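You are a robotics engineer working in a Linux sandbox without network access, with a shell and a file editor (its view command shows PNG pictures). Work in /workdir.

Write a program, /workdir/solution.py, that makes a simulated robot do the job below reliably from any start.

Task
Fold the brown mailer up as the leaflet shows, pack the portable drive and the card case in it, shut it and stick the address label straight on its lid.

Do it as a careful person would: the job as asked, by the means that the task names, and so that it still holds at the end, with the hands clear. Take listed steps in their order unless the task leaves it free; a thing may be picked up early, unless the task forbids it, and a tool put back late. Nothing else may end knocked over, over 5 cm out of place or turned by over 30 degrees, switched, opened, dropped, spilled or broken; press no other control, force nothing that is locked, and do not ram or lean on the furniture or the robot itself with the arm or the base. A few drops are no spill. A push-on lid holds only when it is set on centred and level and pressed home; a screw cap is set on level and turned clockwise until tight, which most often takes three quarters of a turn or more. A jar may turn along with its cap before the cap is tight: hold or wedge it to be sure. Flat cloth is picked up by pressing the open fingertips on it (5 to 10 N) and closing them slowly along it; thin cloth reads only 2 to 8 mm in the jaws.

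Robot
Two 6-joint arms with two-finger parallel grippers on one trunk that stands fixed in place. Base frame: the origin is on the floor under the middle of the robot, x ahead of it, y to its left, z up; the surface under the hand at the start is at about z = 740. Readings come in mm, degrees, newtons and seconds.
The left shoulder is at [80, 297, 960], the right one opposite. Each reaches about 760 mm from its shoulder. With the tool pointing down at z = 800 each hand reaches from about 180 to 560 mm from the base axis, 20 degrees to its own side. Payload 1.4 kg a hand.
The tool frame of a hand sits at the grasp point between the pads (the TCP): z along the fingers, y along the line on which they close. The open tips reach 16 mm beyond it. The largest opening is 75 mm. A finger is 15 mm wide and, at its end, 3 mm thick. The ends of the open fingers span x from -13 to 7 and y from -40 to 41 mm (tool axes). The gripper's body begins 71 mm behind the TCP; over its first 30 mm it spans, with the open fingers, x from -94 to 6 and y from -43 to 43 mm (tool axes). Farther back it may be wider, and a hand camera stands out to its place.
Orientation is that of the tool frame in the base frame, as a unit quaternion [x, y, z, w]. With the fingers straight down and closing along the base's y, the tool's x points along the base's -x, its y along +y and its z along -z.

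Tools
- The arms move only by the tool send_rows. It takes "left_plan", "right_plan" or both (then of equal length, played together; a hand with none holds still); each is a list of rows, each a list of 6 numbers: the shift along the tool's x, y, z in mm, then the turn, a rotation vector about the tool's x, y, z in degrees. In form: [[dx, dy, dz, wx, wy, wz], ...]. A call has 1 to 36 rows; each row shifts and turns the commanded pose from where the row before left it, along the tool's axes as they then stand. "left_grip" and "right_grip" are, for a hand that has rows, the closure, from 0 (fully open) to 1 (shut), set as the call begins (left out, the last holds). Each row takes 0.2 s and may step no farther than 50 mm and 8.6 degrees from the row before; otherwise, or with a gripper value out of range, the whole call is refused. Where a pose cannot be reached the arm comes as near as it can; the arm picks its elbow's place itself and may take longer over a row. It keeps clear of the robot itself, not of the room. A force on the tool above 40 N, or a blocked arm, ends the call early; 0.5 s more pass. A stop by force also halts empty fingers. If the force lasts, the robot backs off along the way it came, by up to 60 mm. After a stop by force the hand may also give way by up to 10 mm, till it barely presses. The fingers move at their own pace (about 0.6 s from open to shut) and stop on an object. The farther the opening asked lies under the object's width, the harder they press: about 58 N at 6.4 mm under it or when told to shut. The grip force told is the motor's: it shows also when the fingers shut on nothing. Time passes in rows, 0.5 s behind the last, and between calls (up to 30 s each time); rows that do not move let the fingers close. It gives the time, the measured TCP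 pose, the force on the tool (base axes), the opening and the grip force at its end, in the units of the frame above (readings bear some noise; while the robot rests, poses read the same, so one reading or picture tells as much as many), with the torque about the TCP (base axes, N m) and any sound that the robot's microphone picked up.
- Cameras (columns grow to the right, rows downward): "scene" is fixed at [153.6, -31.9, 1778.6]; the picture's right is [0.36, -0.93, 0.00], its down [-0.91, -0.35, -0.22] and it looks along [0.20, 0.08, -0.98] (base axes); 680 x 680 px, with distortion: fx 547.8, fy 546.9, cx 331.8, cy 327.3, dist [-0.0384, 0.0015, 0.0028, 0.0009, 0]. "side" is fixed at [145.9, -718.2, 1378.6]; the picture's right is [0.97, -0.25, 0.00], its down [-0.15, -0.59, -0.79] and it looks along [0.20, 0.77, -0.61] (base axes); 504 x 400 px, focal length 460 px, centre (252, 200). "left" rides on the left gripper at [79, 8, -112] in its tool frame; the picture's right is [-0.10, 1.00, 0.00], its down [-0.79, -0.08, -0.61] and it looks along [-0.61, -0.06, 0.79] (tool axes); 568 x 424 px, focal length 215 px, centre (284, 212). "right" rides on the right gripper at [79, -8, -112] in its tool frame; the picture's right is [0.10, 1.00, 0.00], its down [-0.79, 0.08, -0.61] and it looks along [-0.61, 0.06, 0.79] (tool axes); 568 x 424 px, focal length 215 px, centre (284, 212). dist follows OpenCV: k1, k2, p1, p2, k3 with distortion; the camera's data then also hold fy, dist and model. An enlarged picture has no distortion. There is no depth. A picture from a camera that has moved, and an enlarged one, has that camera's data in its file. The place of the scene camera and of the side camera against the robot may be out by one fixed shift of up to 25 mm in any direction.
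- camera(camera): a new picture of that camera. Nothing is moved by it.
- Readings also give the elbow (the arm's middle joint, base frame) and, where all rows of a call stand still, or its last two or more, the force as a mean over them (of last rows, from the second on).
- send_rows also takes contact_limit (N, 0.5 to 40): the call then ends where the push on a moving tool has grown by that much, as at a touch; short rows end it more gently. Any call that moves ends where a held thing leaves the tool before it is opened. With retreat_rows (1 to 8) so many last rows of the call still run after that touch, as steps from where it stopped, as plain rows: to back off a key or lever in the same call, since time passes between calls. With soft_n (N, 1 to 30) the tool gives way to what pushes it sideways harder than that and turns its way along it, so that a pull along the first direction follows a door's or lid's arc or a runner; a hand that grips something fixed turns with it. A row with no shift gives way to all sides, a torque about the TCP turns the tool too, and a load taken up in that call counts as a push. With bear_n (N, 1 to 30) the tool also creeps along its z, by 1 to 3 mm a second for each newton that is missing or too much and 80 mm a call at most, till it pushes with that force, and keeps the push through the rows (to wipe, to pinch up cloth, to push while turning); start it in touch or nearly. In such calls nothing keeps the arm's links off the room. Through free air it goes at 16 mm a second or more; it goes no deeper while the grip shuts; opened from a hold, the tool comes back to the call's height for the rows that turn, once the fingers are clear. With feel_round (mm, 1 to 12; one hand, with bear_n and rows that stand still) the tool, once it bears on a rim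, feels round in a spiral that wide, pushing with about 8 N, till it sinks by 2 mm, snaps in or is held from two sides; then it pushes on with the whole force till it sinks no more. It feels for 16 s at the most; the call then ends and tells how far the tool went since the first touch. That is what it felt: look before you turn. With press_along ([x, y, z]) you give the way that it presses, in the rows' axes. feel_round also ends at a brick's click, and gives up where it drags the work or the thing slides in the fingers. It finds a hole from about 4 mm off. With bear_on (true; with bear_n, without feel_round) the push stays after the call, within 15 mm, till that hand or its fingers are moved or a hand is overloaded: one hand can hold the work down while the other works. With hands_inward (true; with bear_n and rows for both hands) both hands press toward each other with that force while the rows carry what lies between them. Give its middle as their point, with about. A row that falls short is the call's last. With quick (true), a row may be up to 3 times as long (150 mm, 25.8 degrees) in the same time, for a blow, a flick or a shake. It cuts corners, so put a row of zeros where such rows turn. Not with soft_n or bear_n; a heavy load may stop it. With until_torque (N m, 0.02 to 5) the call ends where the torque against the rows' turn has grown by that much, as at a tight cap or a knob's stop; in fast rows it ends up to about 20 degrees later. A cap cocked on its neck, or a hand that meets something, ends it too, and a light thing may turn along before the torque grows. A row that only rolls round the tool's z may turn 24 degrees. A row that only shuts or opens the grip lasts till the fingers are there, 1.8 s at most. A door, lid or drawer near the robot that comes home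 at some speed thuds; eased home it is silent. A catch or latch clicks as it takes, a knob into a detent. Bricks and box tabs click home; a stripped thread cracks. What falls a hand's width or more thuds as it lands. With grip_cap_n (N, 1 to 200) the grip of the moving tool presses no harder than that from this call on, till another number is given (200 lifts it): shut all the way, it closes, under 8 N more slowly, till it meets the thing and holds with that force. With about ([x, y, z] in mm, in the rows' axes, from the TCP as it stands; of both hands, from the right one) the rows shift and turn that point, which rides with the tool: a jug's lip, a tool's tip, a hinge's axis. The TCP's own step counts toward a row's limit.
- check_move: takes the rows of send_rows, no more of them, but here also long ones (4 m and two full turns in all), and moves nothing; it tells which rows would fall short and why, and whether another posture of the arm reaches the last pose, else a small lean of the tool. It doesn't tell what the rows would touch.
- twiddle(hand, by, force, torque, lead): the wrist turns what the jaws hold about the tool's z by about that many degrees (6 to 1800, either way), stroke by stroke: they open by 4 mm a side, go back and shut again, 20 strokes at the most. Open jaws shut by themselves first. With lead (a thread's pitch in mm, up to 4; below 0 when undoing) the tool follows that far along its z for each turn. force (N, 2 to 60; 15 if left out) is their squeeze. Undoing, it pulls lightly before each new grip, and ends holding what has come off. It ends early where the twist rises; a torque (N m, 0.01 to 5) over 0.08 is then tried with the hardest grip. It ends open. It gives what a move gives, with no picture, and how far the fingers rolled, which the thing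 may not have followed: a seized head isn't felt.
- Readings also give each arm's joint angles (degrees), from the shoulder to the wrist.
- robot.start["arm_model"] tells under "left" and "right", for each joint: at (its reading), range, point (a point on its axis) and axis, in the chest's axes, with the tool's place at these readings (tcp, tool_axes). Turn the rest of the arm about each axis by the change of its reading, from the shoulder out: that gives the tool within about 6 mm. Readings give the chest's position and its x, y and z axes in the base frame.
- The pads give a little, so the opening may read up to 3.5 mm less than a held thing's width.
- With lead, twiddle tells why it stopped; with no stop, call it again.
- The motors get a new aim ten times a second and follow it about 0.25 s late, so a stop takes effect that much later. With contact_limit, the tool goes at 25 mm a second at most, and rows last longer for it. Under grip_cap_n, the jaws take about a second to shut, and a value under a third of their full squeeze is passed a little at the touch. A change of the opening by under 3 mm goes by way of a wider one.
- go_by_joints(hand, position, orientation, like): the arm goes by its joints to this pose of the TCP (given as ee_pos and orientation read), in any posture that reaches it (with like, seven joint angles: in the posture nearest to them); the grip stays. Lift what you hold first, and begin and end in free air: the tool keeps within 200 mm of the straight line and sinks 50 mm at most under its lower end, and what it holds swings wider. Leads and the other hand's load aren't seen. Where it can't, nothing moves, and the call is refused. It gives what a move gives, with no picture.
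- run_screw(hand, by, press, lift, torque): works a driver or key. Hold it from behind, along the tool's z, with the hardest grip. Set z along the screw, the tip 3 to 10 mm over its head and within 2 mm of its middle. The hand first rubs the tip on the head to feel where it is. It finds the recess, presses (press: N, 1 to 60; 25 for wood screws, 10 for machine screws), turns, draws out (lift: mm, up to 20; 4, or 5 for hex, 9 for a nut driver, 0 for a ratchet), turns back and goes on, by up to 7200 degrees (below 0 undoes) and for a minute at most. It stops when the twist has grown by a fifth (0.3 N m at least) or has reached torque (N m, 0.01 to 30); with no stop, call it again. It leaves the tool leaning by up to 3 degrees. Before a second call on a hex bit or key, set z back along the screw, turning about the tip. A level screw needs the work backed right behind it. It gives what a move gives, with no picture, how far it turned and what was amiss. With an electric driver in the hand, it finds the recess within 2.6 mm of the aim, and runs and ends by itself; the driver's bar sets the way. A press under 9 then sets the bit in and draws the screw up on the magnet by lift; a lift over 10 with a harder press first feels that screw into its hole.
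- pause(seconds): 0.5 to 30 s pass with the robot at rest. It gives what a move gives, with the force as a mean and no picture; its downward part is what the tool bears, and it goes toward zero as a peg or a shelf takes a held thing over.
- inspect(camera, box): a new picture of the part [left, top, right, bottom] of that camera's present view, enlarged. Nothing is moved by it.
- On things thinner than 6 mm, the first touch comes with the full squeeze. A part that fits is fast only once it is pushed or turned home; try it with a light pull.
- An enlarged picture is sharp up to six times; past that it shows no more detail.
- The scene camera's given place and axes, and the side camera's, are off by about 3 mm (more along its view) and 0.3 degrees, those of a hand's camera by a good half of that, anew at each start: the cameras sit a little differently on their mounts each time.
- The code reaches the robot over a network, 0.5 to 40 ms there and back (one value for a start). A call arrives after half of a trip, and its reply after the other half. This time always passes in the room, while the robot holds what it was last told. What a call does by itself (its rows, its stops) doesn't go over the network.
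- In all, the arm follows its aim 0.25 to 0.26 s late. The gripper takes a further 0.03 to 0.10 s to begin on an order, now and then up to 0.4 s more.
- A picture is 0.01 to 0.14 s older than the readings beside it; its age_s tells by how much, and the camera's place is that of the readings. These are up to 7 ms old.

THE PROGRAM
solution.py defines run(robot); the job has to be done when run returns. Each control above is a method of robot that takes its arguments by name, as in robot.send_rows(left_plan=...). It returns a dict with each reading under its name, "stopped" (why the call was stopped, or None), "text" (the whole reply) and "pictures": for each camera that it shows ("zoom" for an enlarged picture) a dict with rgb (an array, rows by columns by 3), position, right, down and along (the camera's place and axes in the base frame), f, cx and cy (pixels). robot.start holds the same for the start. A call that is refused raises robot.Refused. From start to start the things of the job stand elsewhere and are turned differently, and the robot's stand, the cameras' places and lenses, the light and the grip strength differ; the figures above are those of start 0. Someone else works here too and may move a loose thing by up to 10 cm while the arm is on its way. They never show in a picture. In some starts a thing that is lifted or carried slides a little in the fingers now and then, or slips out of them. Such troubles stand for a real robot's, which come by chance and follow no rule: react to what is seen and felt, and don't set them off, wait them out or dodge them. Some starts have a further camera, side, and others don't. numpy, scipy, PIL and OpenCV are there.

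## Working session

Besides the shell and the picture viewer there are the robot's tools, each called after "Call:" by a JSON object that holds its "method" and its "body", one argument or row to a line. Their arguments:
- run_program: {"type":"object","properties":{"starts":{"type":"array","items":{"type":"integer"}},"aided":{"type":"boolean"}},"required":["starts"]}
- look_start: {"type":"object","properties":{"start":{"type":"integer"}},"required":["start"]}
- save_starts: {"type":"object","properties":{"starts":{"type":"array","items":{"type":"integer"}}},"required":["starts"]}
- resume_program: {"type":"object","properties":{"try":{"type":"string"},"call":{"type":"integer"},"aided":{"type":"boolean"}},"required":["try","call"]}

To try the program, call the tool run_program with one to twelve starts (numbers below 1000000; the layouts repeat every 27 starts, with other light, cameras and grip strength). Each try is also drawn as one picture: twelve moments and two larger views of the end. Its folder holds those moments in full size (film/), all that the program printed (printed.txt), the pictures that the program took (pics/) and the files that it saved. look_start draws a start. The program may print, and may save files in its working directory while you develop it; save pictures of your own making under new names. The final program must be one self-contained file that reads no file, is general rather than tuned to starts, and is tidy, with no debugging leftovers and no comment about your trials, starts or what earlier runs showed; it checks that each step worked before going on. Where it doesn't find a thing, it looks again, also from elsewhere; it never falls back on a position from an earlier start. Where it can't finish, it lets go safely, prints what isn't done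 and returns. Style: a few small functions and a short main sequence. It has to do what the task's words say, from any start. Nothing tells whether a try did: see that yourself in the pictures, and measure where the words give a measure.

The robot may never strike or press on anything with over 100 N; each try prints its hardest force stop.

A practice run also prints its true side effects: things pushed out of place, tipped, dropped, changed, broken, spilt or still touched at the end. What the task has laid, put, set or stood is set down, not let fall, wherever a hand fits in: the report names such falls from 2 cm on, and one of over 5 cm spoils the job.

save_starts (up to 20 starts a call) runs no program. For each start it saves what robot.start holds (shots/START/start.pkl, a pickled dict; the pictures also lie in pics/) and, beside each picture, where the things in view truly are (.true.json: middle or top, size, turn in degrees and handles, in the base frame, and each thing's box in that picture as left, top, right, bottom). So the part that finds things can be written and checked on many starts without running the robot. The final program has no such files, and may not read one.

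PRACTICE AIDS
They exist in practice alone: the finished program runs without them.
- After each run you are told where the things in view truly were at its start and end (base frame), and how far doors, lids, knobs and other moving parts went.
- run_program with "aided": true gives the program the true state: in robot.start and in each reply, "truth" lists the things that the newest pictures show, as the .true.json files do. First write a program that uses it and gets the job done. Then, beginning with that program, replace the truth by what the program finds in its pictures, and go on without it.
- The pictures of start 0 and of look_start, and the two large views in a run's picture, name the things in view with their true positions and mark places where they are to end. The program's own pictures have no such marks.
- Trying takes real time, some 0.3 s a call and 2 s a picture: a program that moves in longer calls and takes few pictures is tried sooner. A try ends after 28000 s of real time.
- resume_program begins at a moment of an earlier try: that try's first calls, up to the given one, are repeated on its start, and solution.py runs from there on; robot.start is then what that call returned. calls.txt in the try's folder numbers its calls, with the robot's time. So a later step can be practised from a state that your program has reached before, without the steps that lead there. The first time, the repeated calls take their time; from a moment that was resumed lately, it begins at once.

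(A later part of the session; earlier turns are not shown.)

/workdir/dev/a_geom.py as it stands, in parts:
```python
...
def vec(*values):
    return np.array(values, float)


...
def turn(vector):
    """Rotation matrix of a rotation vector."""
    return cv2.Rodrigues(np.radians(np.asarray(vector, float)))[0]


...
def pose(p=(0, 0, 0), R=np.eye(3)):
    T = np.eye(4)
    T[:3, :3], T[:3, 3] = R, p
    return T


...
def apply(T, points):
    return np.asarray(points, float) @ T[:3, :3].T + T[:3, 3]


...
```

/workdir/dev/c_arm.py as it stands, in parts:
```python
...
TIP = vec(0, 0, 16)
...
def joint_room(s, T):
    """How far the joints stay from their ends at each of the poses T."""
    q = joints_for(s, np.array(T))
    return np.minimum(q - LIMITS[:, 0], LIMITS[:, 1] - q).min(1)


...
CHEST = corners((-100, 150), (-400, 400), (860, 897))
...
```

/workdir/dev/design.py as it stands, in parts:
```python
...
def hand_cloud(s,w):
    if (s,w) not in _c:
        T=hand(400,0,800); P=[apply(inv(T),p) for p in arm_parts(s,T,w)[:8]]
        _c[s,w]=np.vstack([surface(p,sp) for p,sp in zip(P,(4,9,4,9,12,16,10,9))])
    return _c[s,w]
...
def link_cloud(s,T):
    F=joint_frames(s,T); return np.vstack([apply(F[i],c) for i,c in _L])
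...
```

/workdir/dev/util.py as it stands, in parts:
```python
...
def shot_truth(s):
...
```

View /workdir/m.png

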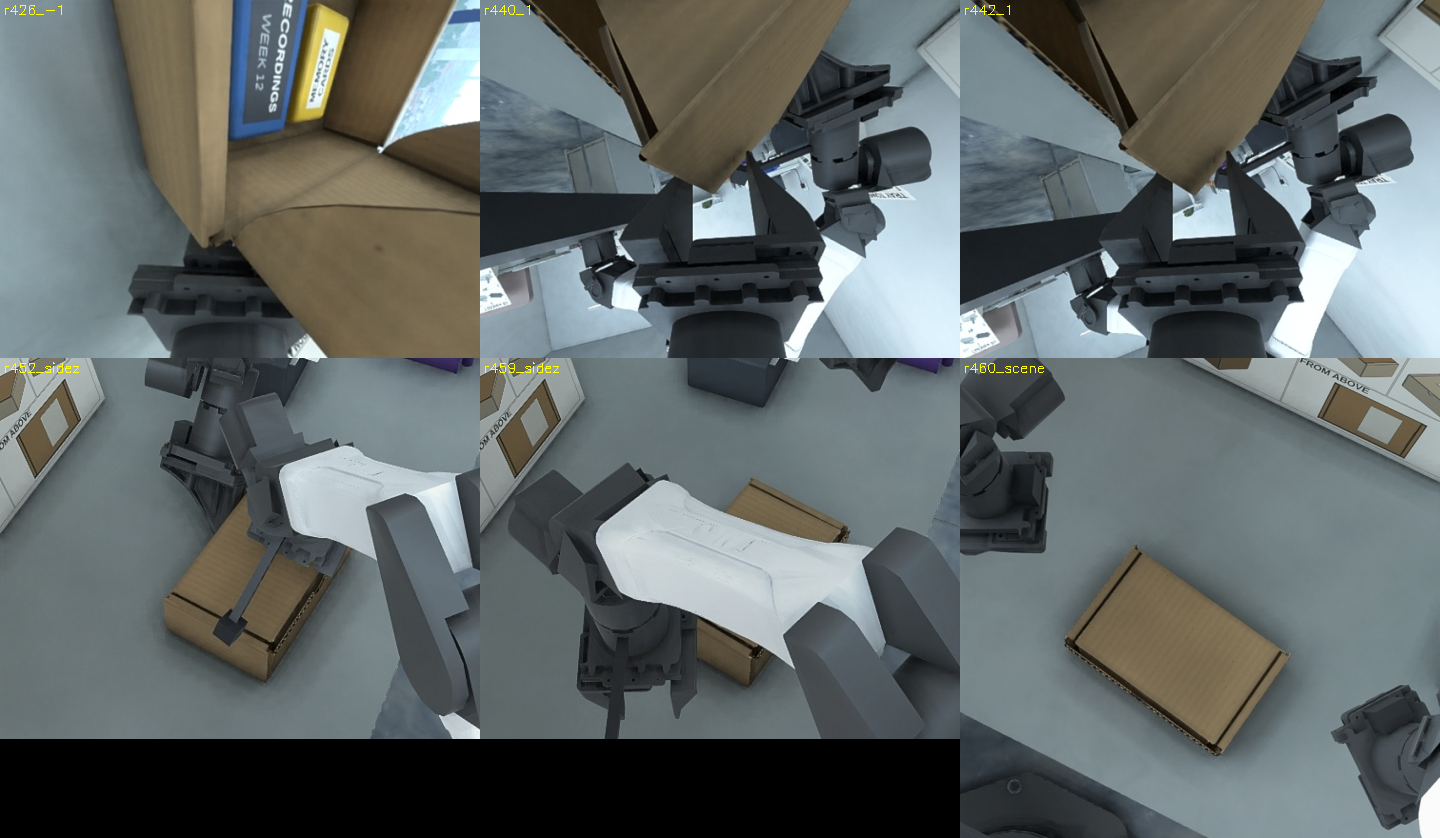

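```bash
cd /workdir; cat > t2.py <<'E'
exec(open('t.py').read().split("if __name__")[0])
s=-1
def grip(L,p,sw,flip,side=0):
    # tool z along +x, y up
    R=turn(Y*p)@turn(Z*sw)@np.stack([np.cross(Z*flip,X),Z*flip,X],1)
    return L@pose(vec(-29,side,0),R)@pose(-TIP)
def rm(T):
    P=np.vstack([apply(T,hand_cloud(s,15)[::5]),link_cloud(s,T)[::3]])
    slab=np.linalg.norm(np.maximum(np.maximum(P-CHEST.max(0),CHEST.min(0)-P),0),axis=1).min()
    return min(joint_room(s,[T])[0],slab/2,(P[:,2].min()-740)/1.5)
if __name__=='__main__':
 for k in range(27):
    t=shot_truth(k)[1]['address label']; L=pose(t['centre'],turn(Z*(t['yaw']+90))); o=''
    for p in (10,25,40):
        for flip in (1,-1):
            r={sw:min(rm(grip(L,p,sw,flip)),rm(grip(L,p,sw,flip)@pose((0,0,-30)))) for sw in range(-45,46,15)}; ok=[w for w in r if r[w]>6]
            o+=' | p%d f%+d %-9s'%(p,flip,'%d..%d'%(min(ok),max(ok)) if ok else '-')
    print(k,t['centre'][:2],t['yaw']+90,o)
E
python3 t2.py
```

```text
0 [452.0, -295.0] -23.0  | p10 f+1 -         | p10 f-1 -30..-15  | p25 f+1 -         | p25 f-1 -45..15   | p40 f+1 15..45    | p40 f-1 -45..45  
1 [480.0, -385.0] 18.0  | p10 f+1 15..30    | p10 f-1 -         | p25 f+1 -15..30   | p25 f-1 -         | p40 f+1 -45..30   | p40 f-1 -45..-15 
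2 [447.0, -313.0] 31.0  | p10 f+1 15..15    | p10 f-1 -         | p25 f+1 -15..30   | p25 f-1 -         | p40 f+1 -30..30   | p40 f-1 -45..-45 
3 [520.0, -426.0] -10.0  | p10 f+1 30..45    | p10 f-1 -45..45   | p25 f+1 -45..45   | p25 f-1 -45..30   | p40 f+1 -45..45   | p40 f-1 -45..30  
4 [530.0, -338.0] 12.0  | p10 f+1 15..30    | p10 f-1 30..30    | p25 f+1 -45..45   | p25 f-1 -45..15   | p40 f+1 -45..45   | p40 f-1 -45..0   
5 [379.0, -441.0] 6.0  | p10 f+1 15..15    | p10 f-1 -         | p25 f+1 15..30    | p25 f-1 -         | p40 f+1 -15..45   | p40 f-1 -        
6 [428.0, -402.0] 20.0  | p10 f+1 0..15     | p10 f-1 -         | p25 f+1 -15..30   | p25 f-1 -         | p40 f+1 -30..30   | p40 f-1 -45..-45 
7 [419.0, -412.0] -14.0  | p10 f+1 -         | p10 f-1 -         | p25 f+1 30..45    | p25 f-1 -45..-30  | p40 f+1 -30..45   | p40 f-1 -45..15  
8 [444.0, -459.0] 29.0  | p10 f+1 -15..0    | p10 f-1 -         | p25 f+1 -30..15   | p25 f-1 -         | p40 f+1 -45..15   | p40 f-1 -        
9 [420.0, -326.0] 24.0  | p10 f+1 15..30    | p10 f-1 -         | p25 f+1 0..30     | p25 f-1 -         | p40 f+1 -15..45   | p40 f-1 -        
10 [527.0, -394.0] 2.0  | p10 f+1 30..30    | p10 f-1 -         | p25 f+1 -45..45   | p25 f-1 -45..15   | p40 f+1 -45..45   | p40 f-1 -45..15  
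11 [595.0, -437.0] 29.0  | p10 f+1 -15..15   | p10 f-1 0..0      | p25 f+1 -45..15   | p25 f-1 -45..-30  | p40 f+1 -45..15   | p40 f-1 -        
12 [569.0, -391.0] -2.0  | p10 f+1 30..45    | p10 f-1 -45..-45  | p25 f+1 -45..45   | p25 f-1 -45..30   | p40 f+1 -45..45   | p40 f-1 -45..30  
13 [415.0, -452.0] -22.0  | p10 f+1 45..45    | p10 f-1 -45..-45  | p25 f+1 30..45    | p25 f-1 -45..-15  | p40 f+1 -30..45   | p40 f-1 -45..30  
14 [607.0, -422.0] -28.0  | p10 f+1 -30..45   | p10 f-1 -45..0    | p25 f+1 -15..45   | p25 f-1 -45..45   | p40 f+1 -15..45   | p40 f-1 -30..45  
15 [379.0, -401.0] 17.0  | p10 f+1 15..15    | p10 f-1 -         | p25 f+1 15..30    | p25 f-1 -         | p40 f+1 -15..30   | p40 f-1 -        
16 [505.0, -278.0] -16.0  | p10 f+1 -         | p10 f-1 -30..-15  | p25 f+1 0..45     | p25 f-1 -45..15   | p40 f+1 0..45     | p40 f-1 -45..45  
17 [476.0, -432.0] -2.0  | p10 f+1 30..30    | p10 f-1 -         | p25 f+1 0..45     | p25 f-1 -45..15   | p40 f+1 -45..45   | p40 f-1 -45..0   
18 [491.0, -303.0] -34.0  | p10 f+1 -         | p10 f-1 -30..0    | p25 f+1 -         | p25 f-1 -30..15   | p40 f+1 30..45    | p40 f-1 -30..45  
19 [488.0, -336.0] -8.0  | p10 f+1 45..45    | p10 f-1 -45..-45  | p25 f+1 -30..45   | p25 f-1 -45..45   | p40 f+1 -30..45   | p40 f-1 -45..30  
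20 [522.0, -383.0] -1.0  | p10 f+1 30..45    | p10 f-1 -         | p25 f+1 -45..45   | p25 f-1 -45..30   | p40 f+1 -45..45   | p40 f-1 -45..15  
21 [542.0, -365.0] 32.0  | p10 f+1 0..15     | p10 f-1 0..0      | p25 f+1 -30..15   | p25 f-1 -30..-30  | p40 f+1 -45..15   | p40 f-1 -45..-45 
22 [415.0, -512.0] 13.0  | p10 f+1 0..15     | p10 f-1 -         | p25 f+1 -30..15   | p25 f-1 -         | p40 f+1 -45..30   | p40 f-1 -        
23 [477.0, -413.0] 5.0  | p10 f+1 15..30    | p10 f-1 -         | p25 f+1 0..45     | p25 f-1 -45..-45  | p40 f+1 -45..45   | p40 f-1 -45..0   
24 [342.0, -538.0] 28.0  | p10 f+1 -30..-15  | p10 f-1 -         | p25 f+1 -45..0    | p25 f-1 -         | p40 f+1 -45..15   | p40 f-1 -        
25 [393.0, -465.0] -25.0  | p10 f+1 45..45    | p10 f-1 -45..-45  | p25 f+1 30..45    | p25 f-1 -45..-30  | p40 f+1 -30..45   | p40 f-1 -45..30  
26 [460.0, -423.0] 20.0  | p10 f+1 0..15     | p10 f-1 -         | p25 f+1 -15..30   | p25 f-1 -         | p40 f+1 -45..30   | p40 f-1 -45..-30 
```

```bash
cd /workdir; ls; ls dev; wc -l dev/*.py
```

```text
build.py
cal.pkl
dev
geo.py
leaf.pkl
m.png
m2.png
mont.py
p.sh
pics
rect.py
runs
shots
show.py
solution.py
start0
t.py
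t2.py
tab.py
v.py
a_geom.py
b_see.py
c_arm.py
d_rig.py
design.py
e1.py
e2.py
e3.py
e3b.py
e4.py
e5.py
e6.py
f_fold.py
g_lid.py
lib0.py
mock.py
util.py
x1.py
x2.py
x3.py
x4.py
x5.py
x6.py
x7.py
x8.py
x9.py
y1.py
y2.py
y3.py
y4.py
y5.py
y6.py
z1.py
z2.py
z_dev.py
  168 dev/a_geom.py
  109 dev/b_see.py
  126 dev/c_arm.py
  179 dev/d_rig.py
   93 dev/design.py
   11 dev/e1.py
   22 dev/e2.py
   34 dev/e3.py
   15 dev/e3b.py
   23 dev/e4.py
   21 dev/e5.py
   23 dev/e6.py
  185 dev/f_fold.py
   73 dev/g_lid.py
   70 dev/lib0.py
   41 dev/mock.py
   34 dev/util.py
   21 dev/x1.py
   23 dev/x2.py
   23 dev/x3.py
   15 dev/x4.py
   35 dev/x5.py
   52 dev/x6.py
   34 dev/x7.py
   16 dev/x8.py
    8 dev/x9.py
   14 dev/y1.py
   26 dev/y2.py
   22 dev/y3.py
   19 dev/y4.py
   18 dev/y5.py
   17 dev/y6.py
   27 dev/z1.py
   17 dev/z2.py
   83 dev/z_dev.py
 1697 total
```

```bash
cd /workdir; cat dev/a_geom.py dev/b_see.py dev/c_arm.py
```

```text
"""Folds a roll-end mailer, packs it, shuts it and labels it. Units: mm, degrees, newtons."""
import re
from itertools import accumulate, product

import cv2
import numpy as np
from scipy.linalg import block_diag
from scipy.spatial.transform import Rotation

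# ---------------------------------------------------------------- frames

X, Y, Z = np.eye(3)
TABLE = 740.0
SIDE = {"left": 1, "right": -1}
HAND = {1: "left", -1: "right"}
DOWN = np.diag([-1.0, 1.0, -1.0])


def vec(*values):
    return np.array(values, float)


def unit(v):
    return v / np.maximum(np.linalg.norm(v, axis=-1, keepdims=True), 1e-9)


def sind(a):
    return np.sin(np.radians(a))


def cosd(a):
    return np.cos(np.radians(a))


def wrap(a, period=360.0):
    return (a + period / 2) % period - period / 2


def turn(vector):
    """Rotation matrix of a rotation vector."""
    return cv2.Rodrigues(np.radians(np.asarray(vector, float)))[0]


def turn_of(R):
    return np.degrees(Rotation.from_matrix(R[:3, :3]).as_rotvec())


def pose(p=(0, 0, 0), R=np.eye(3)):
    T = np.eye(4)
    T[:3, :3], T[:3, 3] = R, p
    return T


def inv(T):
    return pose(-T[:3, :3].T @ T[:3, 3], T[:3, :3].T)


def apply(T, points):
    return np.asarray(points, float) @ T[:3, :3].T + T[:3, 3]


def about(point, vector):
    R = turn(vector)
    return pose(point - R @ point, R)


def on_table(x, y, heading):
    return pose((x, y, TABLE), turn(Z * heading))


def heading_of(T):
    return np.degrees(np.arctan2(T[1, 0], T[0, 0]))


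# ---------------------------------------------------------------- the mailer's pattern
# Mailer frame: origin under the middle of the floor, x toward the lid, y to the left, z up.

HALF = 1.25
DEPTH, WIDTH, HEIGHT = 61.5, 98.3, 63.0
EAR, WING, LID = 95.0, 87.2, 120.0


def mirrored(half):
    return half + [(x, -y) for x, y in half[::-1]]


def pattern():
    """Each panel's parent, a point on its crease, the crease's axis and its outline when flat."""
    panels = {
        "floor": (None, (0, 0), X, mirrored([(-DEPTH, WIDTH), (DEPTH, WIDTH)])),
        "front": ("floor", (-DEPTH, 0), Y,
                  mirrored([(-113, 0.1), (-116, 7.5), (-123.7, 10.5), (-123.7, EAR), (-DEPTH, EAR)])),
        "back": ("floor", (DEPTH, 0), -Y, mirrored([(DEPTH, EAR), (124.6, EAR)])),
        "lid": ("back", (124.6, 0), -Y, mirrored([(124.6, WING), (244.6, WING)])),
        "flap": ("lid", (244.6, 0), -Y,
                 mirrored([(244.6, 83), (279, 83), (287.5, 81.3), (294.6, 76.6), (299.3, 69.4), (301, 61)])),
    }
    ear = [(64.5, EAR), (64.5, 147.5), (68.3, 151.5), (106, 151.5), (119.5, 126), (121.7, EAR)]
    wing = [(127.5, WING), (128.6, 95), (133, 104.5), (140, 114), (150, 123), (162, 131.5), (178, 141.2),
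            (218.6, 141.2), (238, WING)]

    def strip(*half):
        return list(half) + [(-x, y) for x, y in half[::-1]]

    sided = {
        "front ear": ("front", EAR, [(-x, y) for x, y in ear]),
        "back ear": ("back", EAR, ear),
        "wing": ("lid", WING, wing),
        "outer": ("floor", WIDTH, strip((61, WIDTH), (62.7, 104), (62.7, 161.3))),
        "top": ("outer", 161.3, strip((58.5, 161.3), (58.3, 168))),
        "inner": ("top", 168, strip((58.3, 168), (55.3, 228.3), (44, 228.3), (42, 231.5), (22, 231.5), (20, 228.3))),
    }
    for s in (1, -1):
        for name, (parent, crease, outline) in sided.items():
            panels[name, s] = (parent if parent in panels else (parent, s), (0, s * crease), s * X,
                               [(x, s * y) for x, y in outline])
    return {name: (parent, vec(*crease, HALF), axis, np.array([(x, y, HALF) for x, y in outline]))
            for name, (parent, crease, axis, outline) in panels.items()}


PANELS = pattern()


def folded(angles):
    """Pose of each panel in the mailer frame for these crease angles."""
    poses = {None: np.eye(4)}
    for name, (parent, crease, axis, _) in PANELS.items():
        poses[name] = poses[parent] @ about(crease, axis * angles.get(name, 0.0))
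    return poses


def inside(outline, points):
    a, b = outline[:, None, :2], np.roll(outline, 1, 0)[:, None, :2]
    x, y = points[:, 0], points[:, 1]
    spans = (a[..., 1] > y) != (b[..., 1] > y)
    cut = a[..., 0] + (y - a[..., 1]) * (b[..., 0] - a[..., 0]) / (b[..., 1] - a[..., 1] + 1e-12)
    return (spans & (x < cut)).sum(0) % 2 == 1


def rim_samples(outline, spacing=5.0):
    """Points along an outline, and the outward direction at each."""
    ahead = np.roll(outline, -1, 0)
    sense = np.sign(np.cross(outline, ahead)[:, 2].sum())
    points, outward = [], []
    for a, b in zip(outline, ahead):
        n = int(np.linalg.norm(b - a) / spacing)
        points += [a + (b - a) * (i + 0.5) / n for i in range(n)]
        outward += [sense * np.cross(unit(b - a), Z)] * n
    return np.array(points), np.array(outward)


RIMS = {name: rim_samples(panel[3]) for name, panel in PANELS.items()}


def covered(poses, eye, points, before=np.inf, skip=None):
    """Which rays from the eye through the points meet a panel (with before: that far ahead of the point)."""
    hit = np.zeros(len(points), bool)
    reach = np.linalg.norm(points - eye, axis=1)
    for name, panel in PANELS.items():
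        if name != skip:
            T = inv(poses[name])
            e, p = apply(T, eye), apply(T, points)
            t = (HALF - e[2]) / (p[:, 2] - e[2] + 1e-9)
            near = (t > 0) & (((1 - t) * reach > before) | np.isinf(before))
            hit |= near & inside(panel[3], e + t[:, None] * (p - e))
    return hit


# ---------------------------------------------------------------- pictures

class View:
    """A picture with its camera; self.T places the camera in the base frame."""

    def __init__(self, picture):
        self.rgb = picture["rgb"]
        axes = np.stack([picture["right"], picture["down"], picture["along"]], 1)
        self.T = pose(picture["position"], Rotation.from_matrix(axes).as_matrix())
        self.f = vec(picture["f"], picture.get("fy", picture["f"]))
        self.centre = vec(picture["cx"], picture["cy"]) - 0.5
        self.dist = picture.get("dist", np.zeros(5))
        self.log = np.log(cv2.GaussianBlur(self.rgb.astype(np.float32), (0, 0), 0.7) + 6)
        self.warmth = self.log[..., 0] - self.log[..., 2]
        self.clear = np.ones(self.rgb.shape[:2], np.float32)

    def pixels(self, seen):
        """Pixels of points given in the camera's own frame."""
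        x, y = (seen[..., i] / np.maximum(seen[..., 2], 1.0) for i in (0, 1))
        k1, k2, p1, p2, k3 = self.dist
        r = np.minimum(x * x + y * y, 2.0)
        gain = 1 + k1 * r + k2 * r ** 2 + k3 * r ** 3
        bent = [x * gain + 2 * p1 * x * y + p2 * (r + 2 * x * x), y * gain + p1 * (r + 2 * y * y) + 2 * p2 * x * y]
        return np.stack(bent, -1) * self.f + self.centre

    def project(self, points):
        return self.pixels(apply(inv(self.T), points))

    def hide(self, parts, margin):
        """Marks the pixels that these convex parts cover as not to be trusted."""
        for part in parts:
            seen = apply(inv(self.T), part)
            if (seen[:, 2] > 20).sum() > 2:
                hull = cv2.convexHull(np.clip(self.pixels(seen[seen[:, 2] > 20]), -5e3, 5e3).astype(np.int32))
                cv2.fillConvexPoly(self.clear, hull, 0)
                cv2.polylines(self.clear, [hull], True, 0, 2 * margin)

    def sample(self, image, pixels):
        grid = np.clip(pixels, -1e4, 1e4).astype(np.float32)
        return cv2.remap(image, grid[..., 0], grid[..., 1], cv2.INTER_LINEAR, borderValue=0)


def outline_points(angles, eye):
    """The points of the mailer's outline as seen from the eye: (panel, points when flat, outward directions)."""
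    poses, parts = folded(angles), []
    for name, (points, outward) in RIMS.items():
        T = poses[name]
        rays = unit(points - apply(inv(T), eye))
        across = unit(np.cross(rays, np.cross(Z, outward)))
        across *= np.sign(np.sum(across * outward, 1))[:, None]
        edge = points + HALF * np.sign(across[:, 2:]) * Z
        free = ~covered(poses, eye, apply(T, edge + 4 * across))
        free &= covered(poses, eye, apply(T, edge - 4 * across))
        if free.any():
            parts.append((name, edge[free], across[free]))
    return parts


def place_parts(parts, angles, offset=0.0):
    poses = folded(angles)
    return np.vstack([apply(poses[name], edge + offset * across) for name, edge, across in parts])


def find_edges(view, at, normal, span):
    """Along each normal: how far off the step from card to no card lies, and whether there is one."""
    steps = np.arange(-span - 2, span + 2.01, 0.5)
    line = at[:, None] + steps[:, None] * normal[:, None]
    profile = view.sample(view.warmth, line)
    drop = profile[:, :-8] - profile[:, 8:]
    drop[(drop > 1.3)] = 0
    best = np.argmax(drop * (1 - 0.3 * np.abs(steps[4:-4]) / span), 1)
    rows = np.arange(len(at))[:, None]
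    window = profile[rows, best[:, None] + np.arange(9)]
    slope = np.maximum(window[:, :-1] - window[:, 1:], 0) ** 2 + 1e-12
    shift = steps[best] + 0.25 + 0.5 * (slope @ np.arange(8)) / slope.sum(1)
    visible = view.sample(view.clear, line).min(1) > 0.99
    return shift, visible & (drop[rows[:, 0], best] > 0.2), visible


def fit_outline(views, model, prior, spans, start):
    """Fits model(x) -> (the mailer's pose in each camera, crease angles) to the outline; x has mean 0 and this prior.

    Returns x, its covariance and the share of the outline in view that was found where the model has it."""
    x, firmness = np.array(start, float), np.linalg.inv(prior)
    for span in spans:
        places, angles = model(x)
        matches, in_view = [], 0
        for view, T in zip(views, places):
            parts = outline_points(angles, inv(T)[:3, 3])
            at = view.pixels(apply(T, place_parts(parts, angles)))
            normal = unit(view.pixels(apply(T, place_parts(parts, angles, 1.0))) - at)
            shift, good, visible = find_edges(view, at, normal, span)
            matches.append((view, parts, good, normal, np.sum(at * normal, 1) + shift))
            in_view += visible.sum()

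        def misses(y):
            places, angles = model(y)
            return np.concatenate([(np.sum(v.pixels(apply(T, place_parts(parts, angles))) * normal, 1) - aim)[good]
                                   for (v, parts, good, normal, aim), T in zip(matches, places)])

        miss = misses(x)
        J = np.stack([(misses(x + 0.1 * d) - miss) / 0.1 for d in np.eye(len(x))], 1)
        step = np.zeros(len(x))
        for scale in (span / 2, span / 3, span / 4, span / 4):
            weight = 0.5 / (1 + ((miss + J @ step) / scale) ** 2) ** 2
            information = J.T @ (weight[:, None] * J) + firmness
            step = -np.linalg.solve(information, J.T @ (weight * miss) + firmness @ x)
        x = x + step
    return x, np.linalg.inv(information), np.sum(np.abs(miss + J @ step) < 1.2) / max(in_view, 20)


# ---------------------------------------------------------------- the arms

WRIST = vec(44.1, 0, 166.3)
TIP = vec(0, 0, 16)
BAR = vec(6, 0, -57)
AXES = (2, 1, 1, 1, 0, 2)
STIFFNESS = vec(250, 450, 300, 18, 14, 7) * 1000 * np.radians(1) ** 2
LIMITS = np.array([(-140, 140), (-88, 118), (16, 175), (-88, 88), (-88, 88), (-118, 118)], float)


def hand(x, y, z, heading=0.0, lean_x=0.0, lean_y=0.0):
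    """A tool pose by its fingertips' place, the heading of the fingers' broad side and the hand's lean."""
    R = turn((-lean_y, lean_x, 0)) @ turn(Z * heading) @ DOWN
    return pose(vec(x, y, z) - R @ TIP, R)


def hand_values(T):
    up = -T[:3, 2]
    lean = unit(up[:2]) * np.degrees(np.arccos(np.clip(up[2], -1, 1)))
    return vec(*apply(T, TIP), heading_of(turn((lean[1], -lean[0], 0)) @ T[:3, :3] @ DOWN), *lean)


def joints_for(s, T):
    """Joint angles (azimuth, shoulder, elbow, pitch, yaw, roll) that put hand s at the poses T."""
    wrist = T[:, :3, 3] - T[:, :3, :3] @ WRIST - vec(60, 300 * s, 960)
    azimuth = np.degrees(np.arctan2(wrist[:, 1], wrist[:, 0]))
    M = Rotation.from_euler("z", -azimuth[:, None], degrees=True).as_matrix() @ T[:, :3, :3]
    pitch = np.degrees(np.arctan2(M[:, 0, 2], M[:, 2, 2])) % 360
    yaw = -np.degrees(np.arcsin(np.clip(M[:, 1, 2], -1, 1)))
    roll = np.degrees(np.arctan2(M[:, 1, 0], M[:, 1, 1]))
    out, up = np.hypot(wrist[:, 0], wrist[:, 1]) - 20 - 74 * sind(pitch), wrist[:, 2] - 74 * cosd(pitch)
    reach = np.hypot(out, up)
    bend = np.degrees(np.arccos(np.clip((reach ** 2 - 264 ** 2 - 252.25 ** 2) / (2 * 264 * 252.25), -1, 1)))
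    shoulder = np.degrees(np.arctan2(out, up) - np.arctan2(252.25 * sind(bend), 264 + 252.25 * cosd(bend)))
    elbow = bend + 13.76 - np.maximum(reach - 516.25, 0)
    return np.stack([azimuth, shoulder, elbow, pitch - shoulder - bend - 13.76, yaw, roll], 1)


def joint_room(s, T):
    """How far the joints stay from their ends at each of the poses T."""
    q = joints_for(s, np.array(T))
    return np.minimum(q - LIMITS[:, 0], LIMITS[:, 1] - q).min(1)


def joint_frames(s, T):
    q = joints_for(s, T[None])[0]
    steps = [pose((60, 300 * s, 960), turn(Z * q[0])), pose(20 * X, turn(Y * q[1])),
             pose(264 * Z, turn(Y * (q[2] - 13.76))), pose(252.25 * Z, turn(Y * (q[3] + 13.76))),
             pose(74 * Z, turn(X * q[4])), pose(R=turn(Z * q[5]))]
    return list(accumulate(steps, np.matmul))


def twist(axis, point, centre):
    return np.r_[np.radians(np.cross(axis, centre - point)), axis]


# What an arm's readings may miss: joint offsets, sag, shift and tilt of its mount, shift of its camera.
FAULT_MEAN = {s: np.zeros(19) for s in (1, -1)}
FAULT_SIGMA = np.r_[1, 1, 1, 2, 1.2, 1.5, 0.3, 0.3, 1, 0.5, 0.5, 7, 3, 3, 0.6, 0.8, 1.5, 1.5, 1.5]


def fault_effects(s, T, camera=False):
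    """How each fault shifts and turns the tool (or its camera) about the TCP."""
    frames, tcp = joint_frames(s, T), T[:3, 3]
    weight = apply(T, (-54, 0, -126))
    joints = [twist(F[:3, axis], F[:3, 3], tcp) for F, axis in zip(frames, AXES)]
    sag = [j * (np.cross(F[:3, 3] - weight, Z) @ j[3:]) / 100 for F, j in zip(frames[1:], joints[1:])]
    tilt = [twist(axis, frames[0][:3, 3], tcp) for axis in (X, Y)]
    return np.vstack([joints, sag, np.eye(3, 6), tilt, np.c_[T[:3, :3].T * camera, np.zeros((3, 3))]]).T


def nudged(T, change, centre):
    return pose(change[:3]) @ about(centre, change[3:]) @ T


def give(s, T, force, point):
    """How far the command must lie beyond pose T (shift and turn) to push with this force at this point."""
    joints = np.array([twist(F[:3, axis], F[:3, 3], point) for F, axis in zip(joint_frames(s, T), AXES)])
    return (joints[:, :3] @ force / STIFFNESS) @ joints


def corners(x, y, z):
    return np.array(list(product(x, y, z)), float)


def hand_parts(s, opening):
    """Corner points, in the tool frame, of convex parts that together hold the hand; the last two are its camera."""
    sections = [(16, -6, 2.5), (-14, -32, 7), (-35, -50, 15), (-52, -95, 23), (-72, -95, 38)]
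    parts = []
    for side in (1, -1):
        rings = [corners((6, x), (side * opening / 2, side * (opening / 2 + t)), [z]) for z, x, t in sections]
        parts += [np.vstack(rings[:3]), np.vstack(rings[2:])]
    return parts + [corners((-95, 6), (-50, 50), (-71, -101)), corners((-80, -8), (-36, 36), (-101, -200)),
                    corners((-10, 80), (-5 + 5 * s, 5 + 5 * s), (-125, -142)),
                    corners((72, 103), (8 * s - 14, 8 * s + 14), (-112, -144))]


# The upper arm, the forearm, the wrist and its motor, each in the frame of its joint.
LINKS = [(1, corners((-45, 45), (-45, 45), (-45, 309))), (2, corners((-38, 38), (-38, 38), (-38, 285))),
         (3, corners((-32, 32), (-38, 38), (-32, 106))), (3, corners((-102, -25), (-31, 31), (25, 106)))]


def arm_parts(s, T, opening):
    frames = joint_frames(s, T)
    return [apply(T, part) for part in hand_parts(s, opening)] + [apply(frames[i], part) for i, part in LINKS]


CHEST = corners((-100, 150), (-400, 400), (860, 897))
SKIN = {s: np.vstack([(a + b) / 2 for part in hand_parts(s, 0)[4:] for a, b in product(part, part)]) for s in HAND}


def room(s, poses):
    """The least of the joints' room (degrees) and a third of the hand's distance from the chest, at each pose."""
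    poses = np.array(poses)
    skin = SKIN[s] @ poses[:, :3, :3].transpose(0, 2, 1) + poses[:, None, :3, 3]
    outside = np.maximum(skin - CHEST.max(0), CHEST.min(0) - skin).max(2).min(1)
    return np.minimum(joint_room(s, poses), outside / 3)


def within_reach(s, T, wanted=6.0, axis=Y):
    """T, turned about this axis through the fingertips by as little as the arm needs."""
    leans = np.array(sorted(range(-30, 31, 2), key=abs))
    poses = [about(apply(T, TIP), axis * lean) @ T for lean in leans]
    return poses[np.argmax(np.minimum(room(s, poses), wanted))]
```

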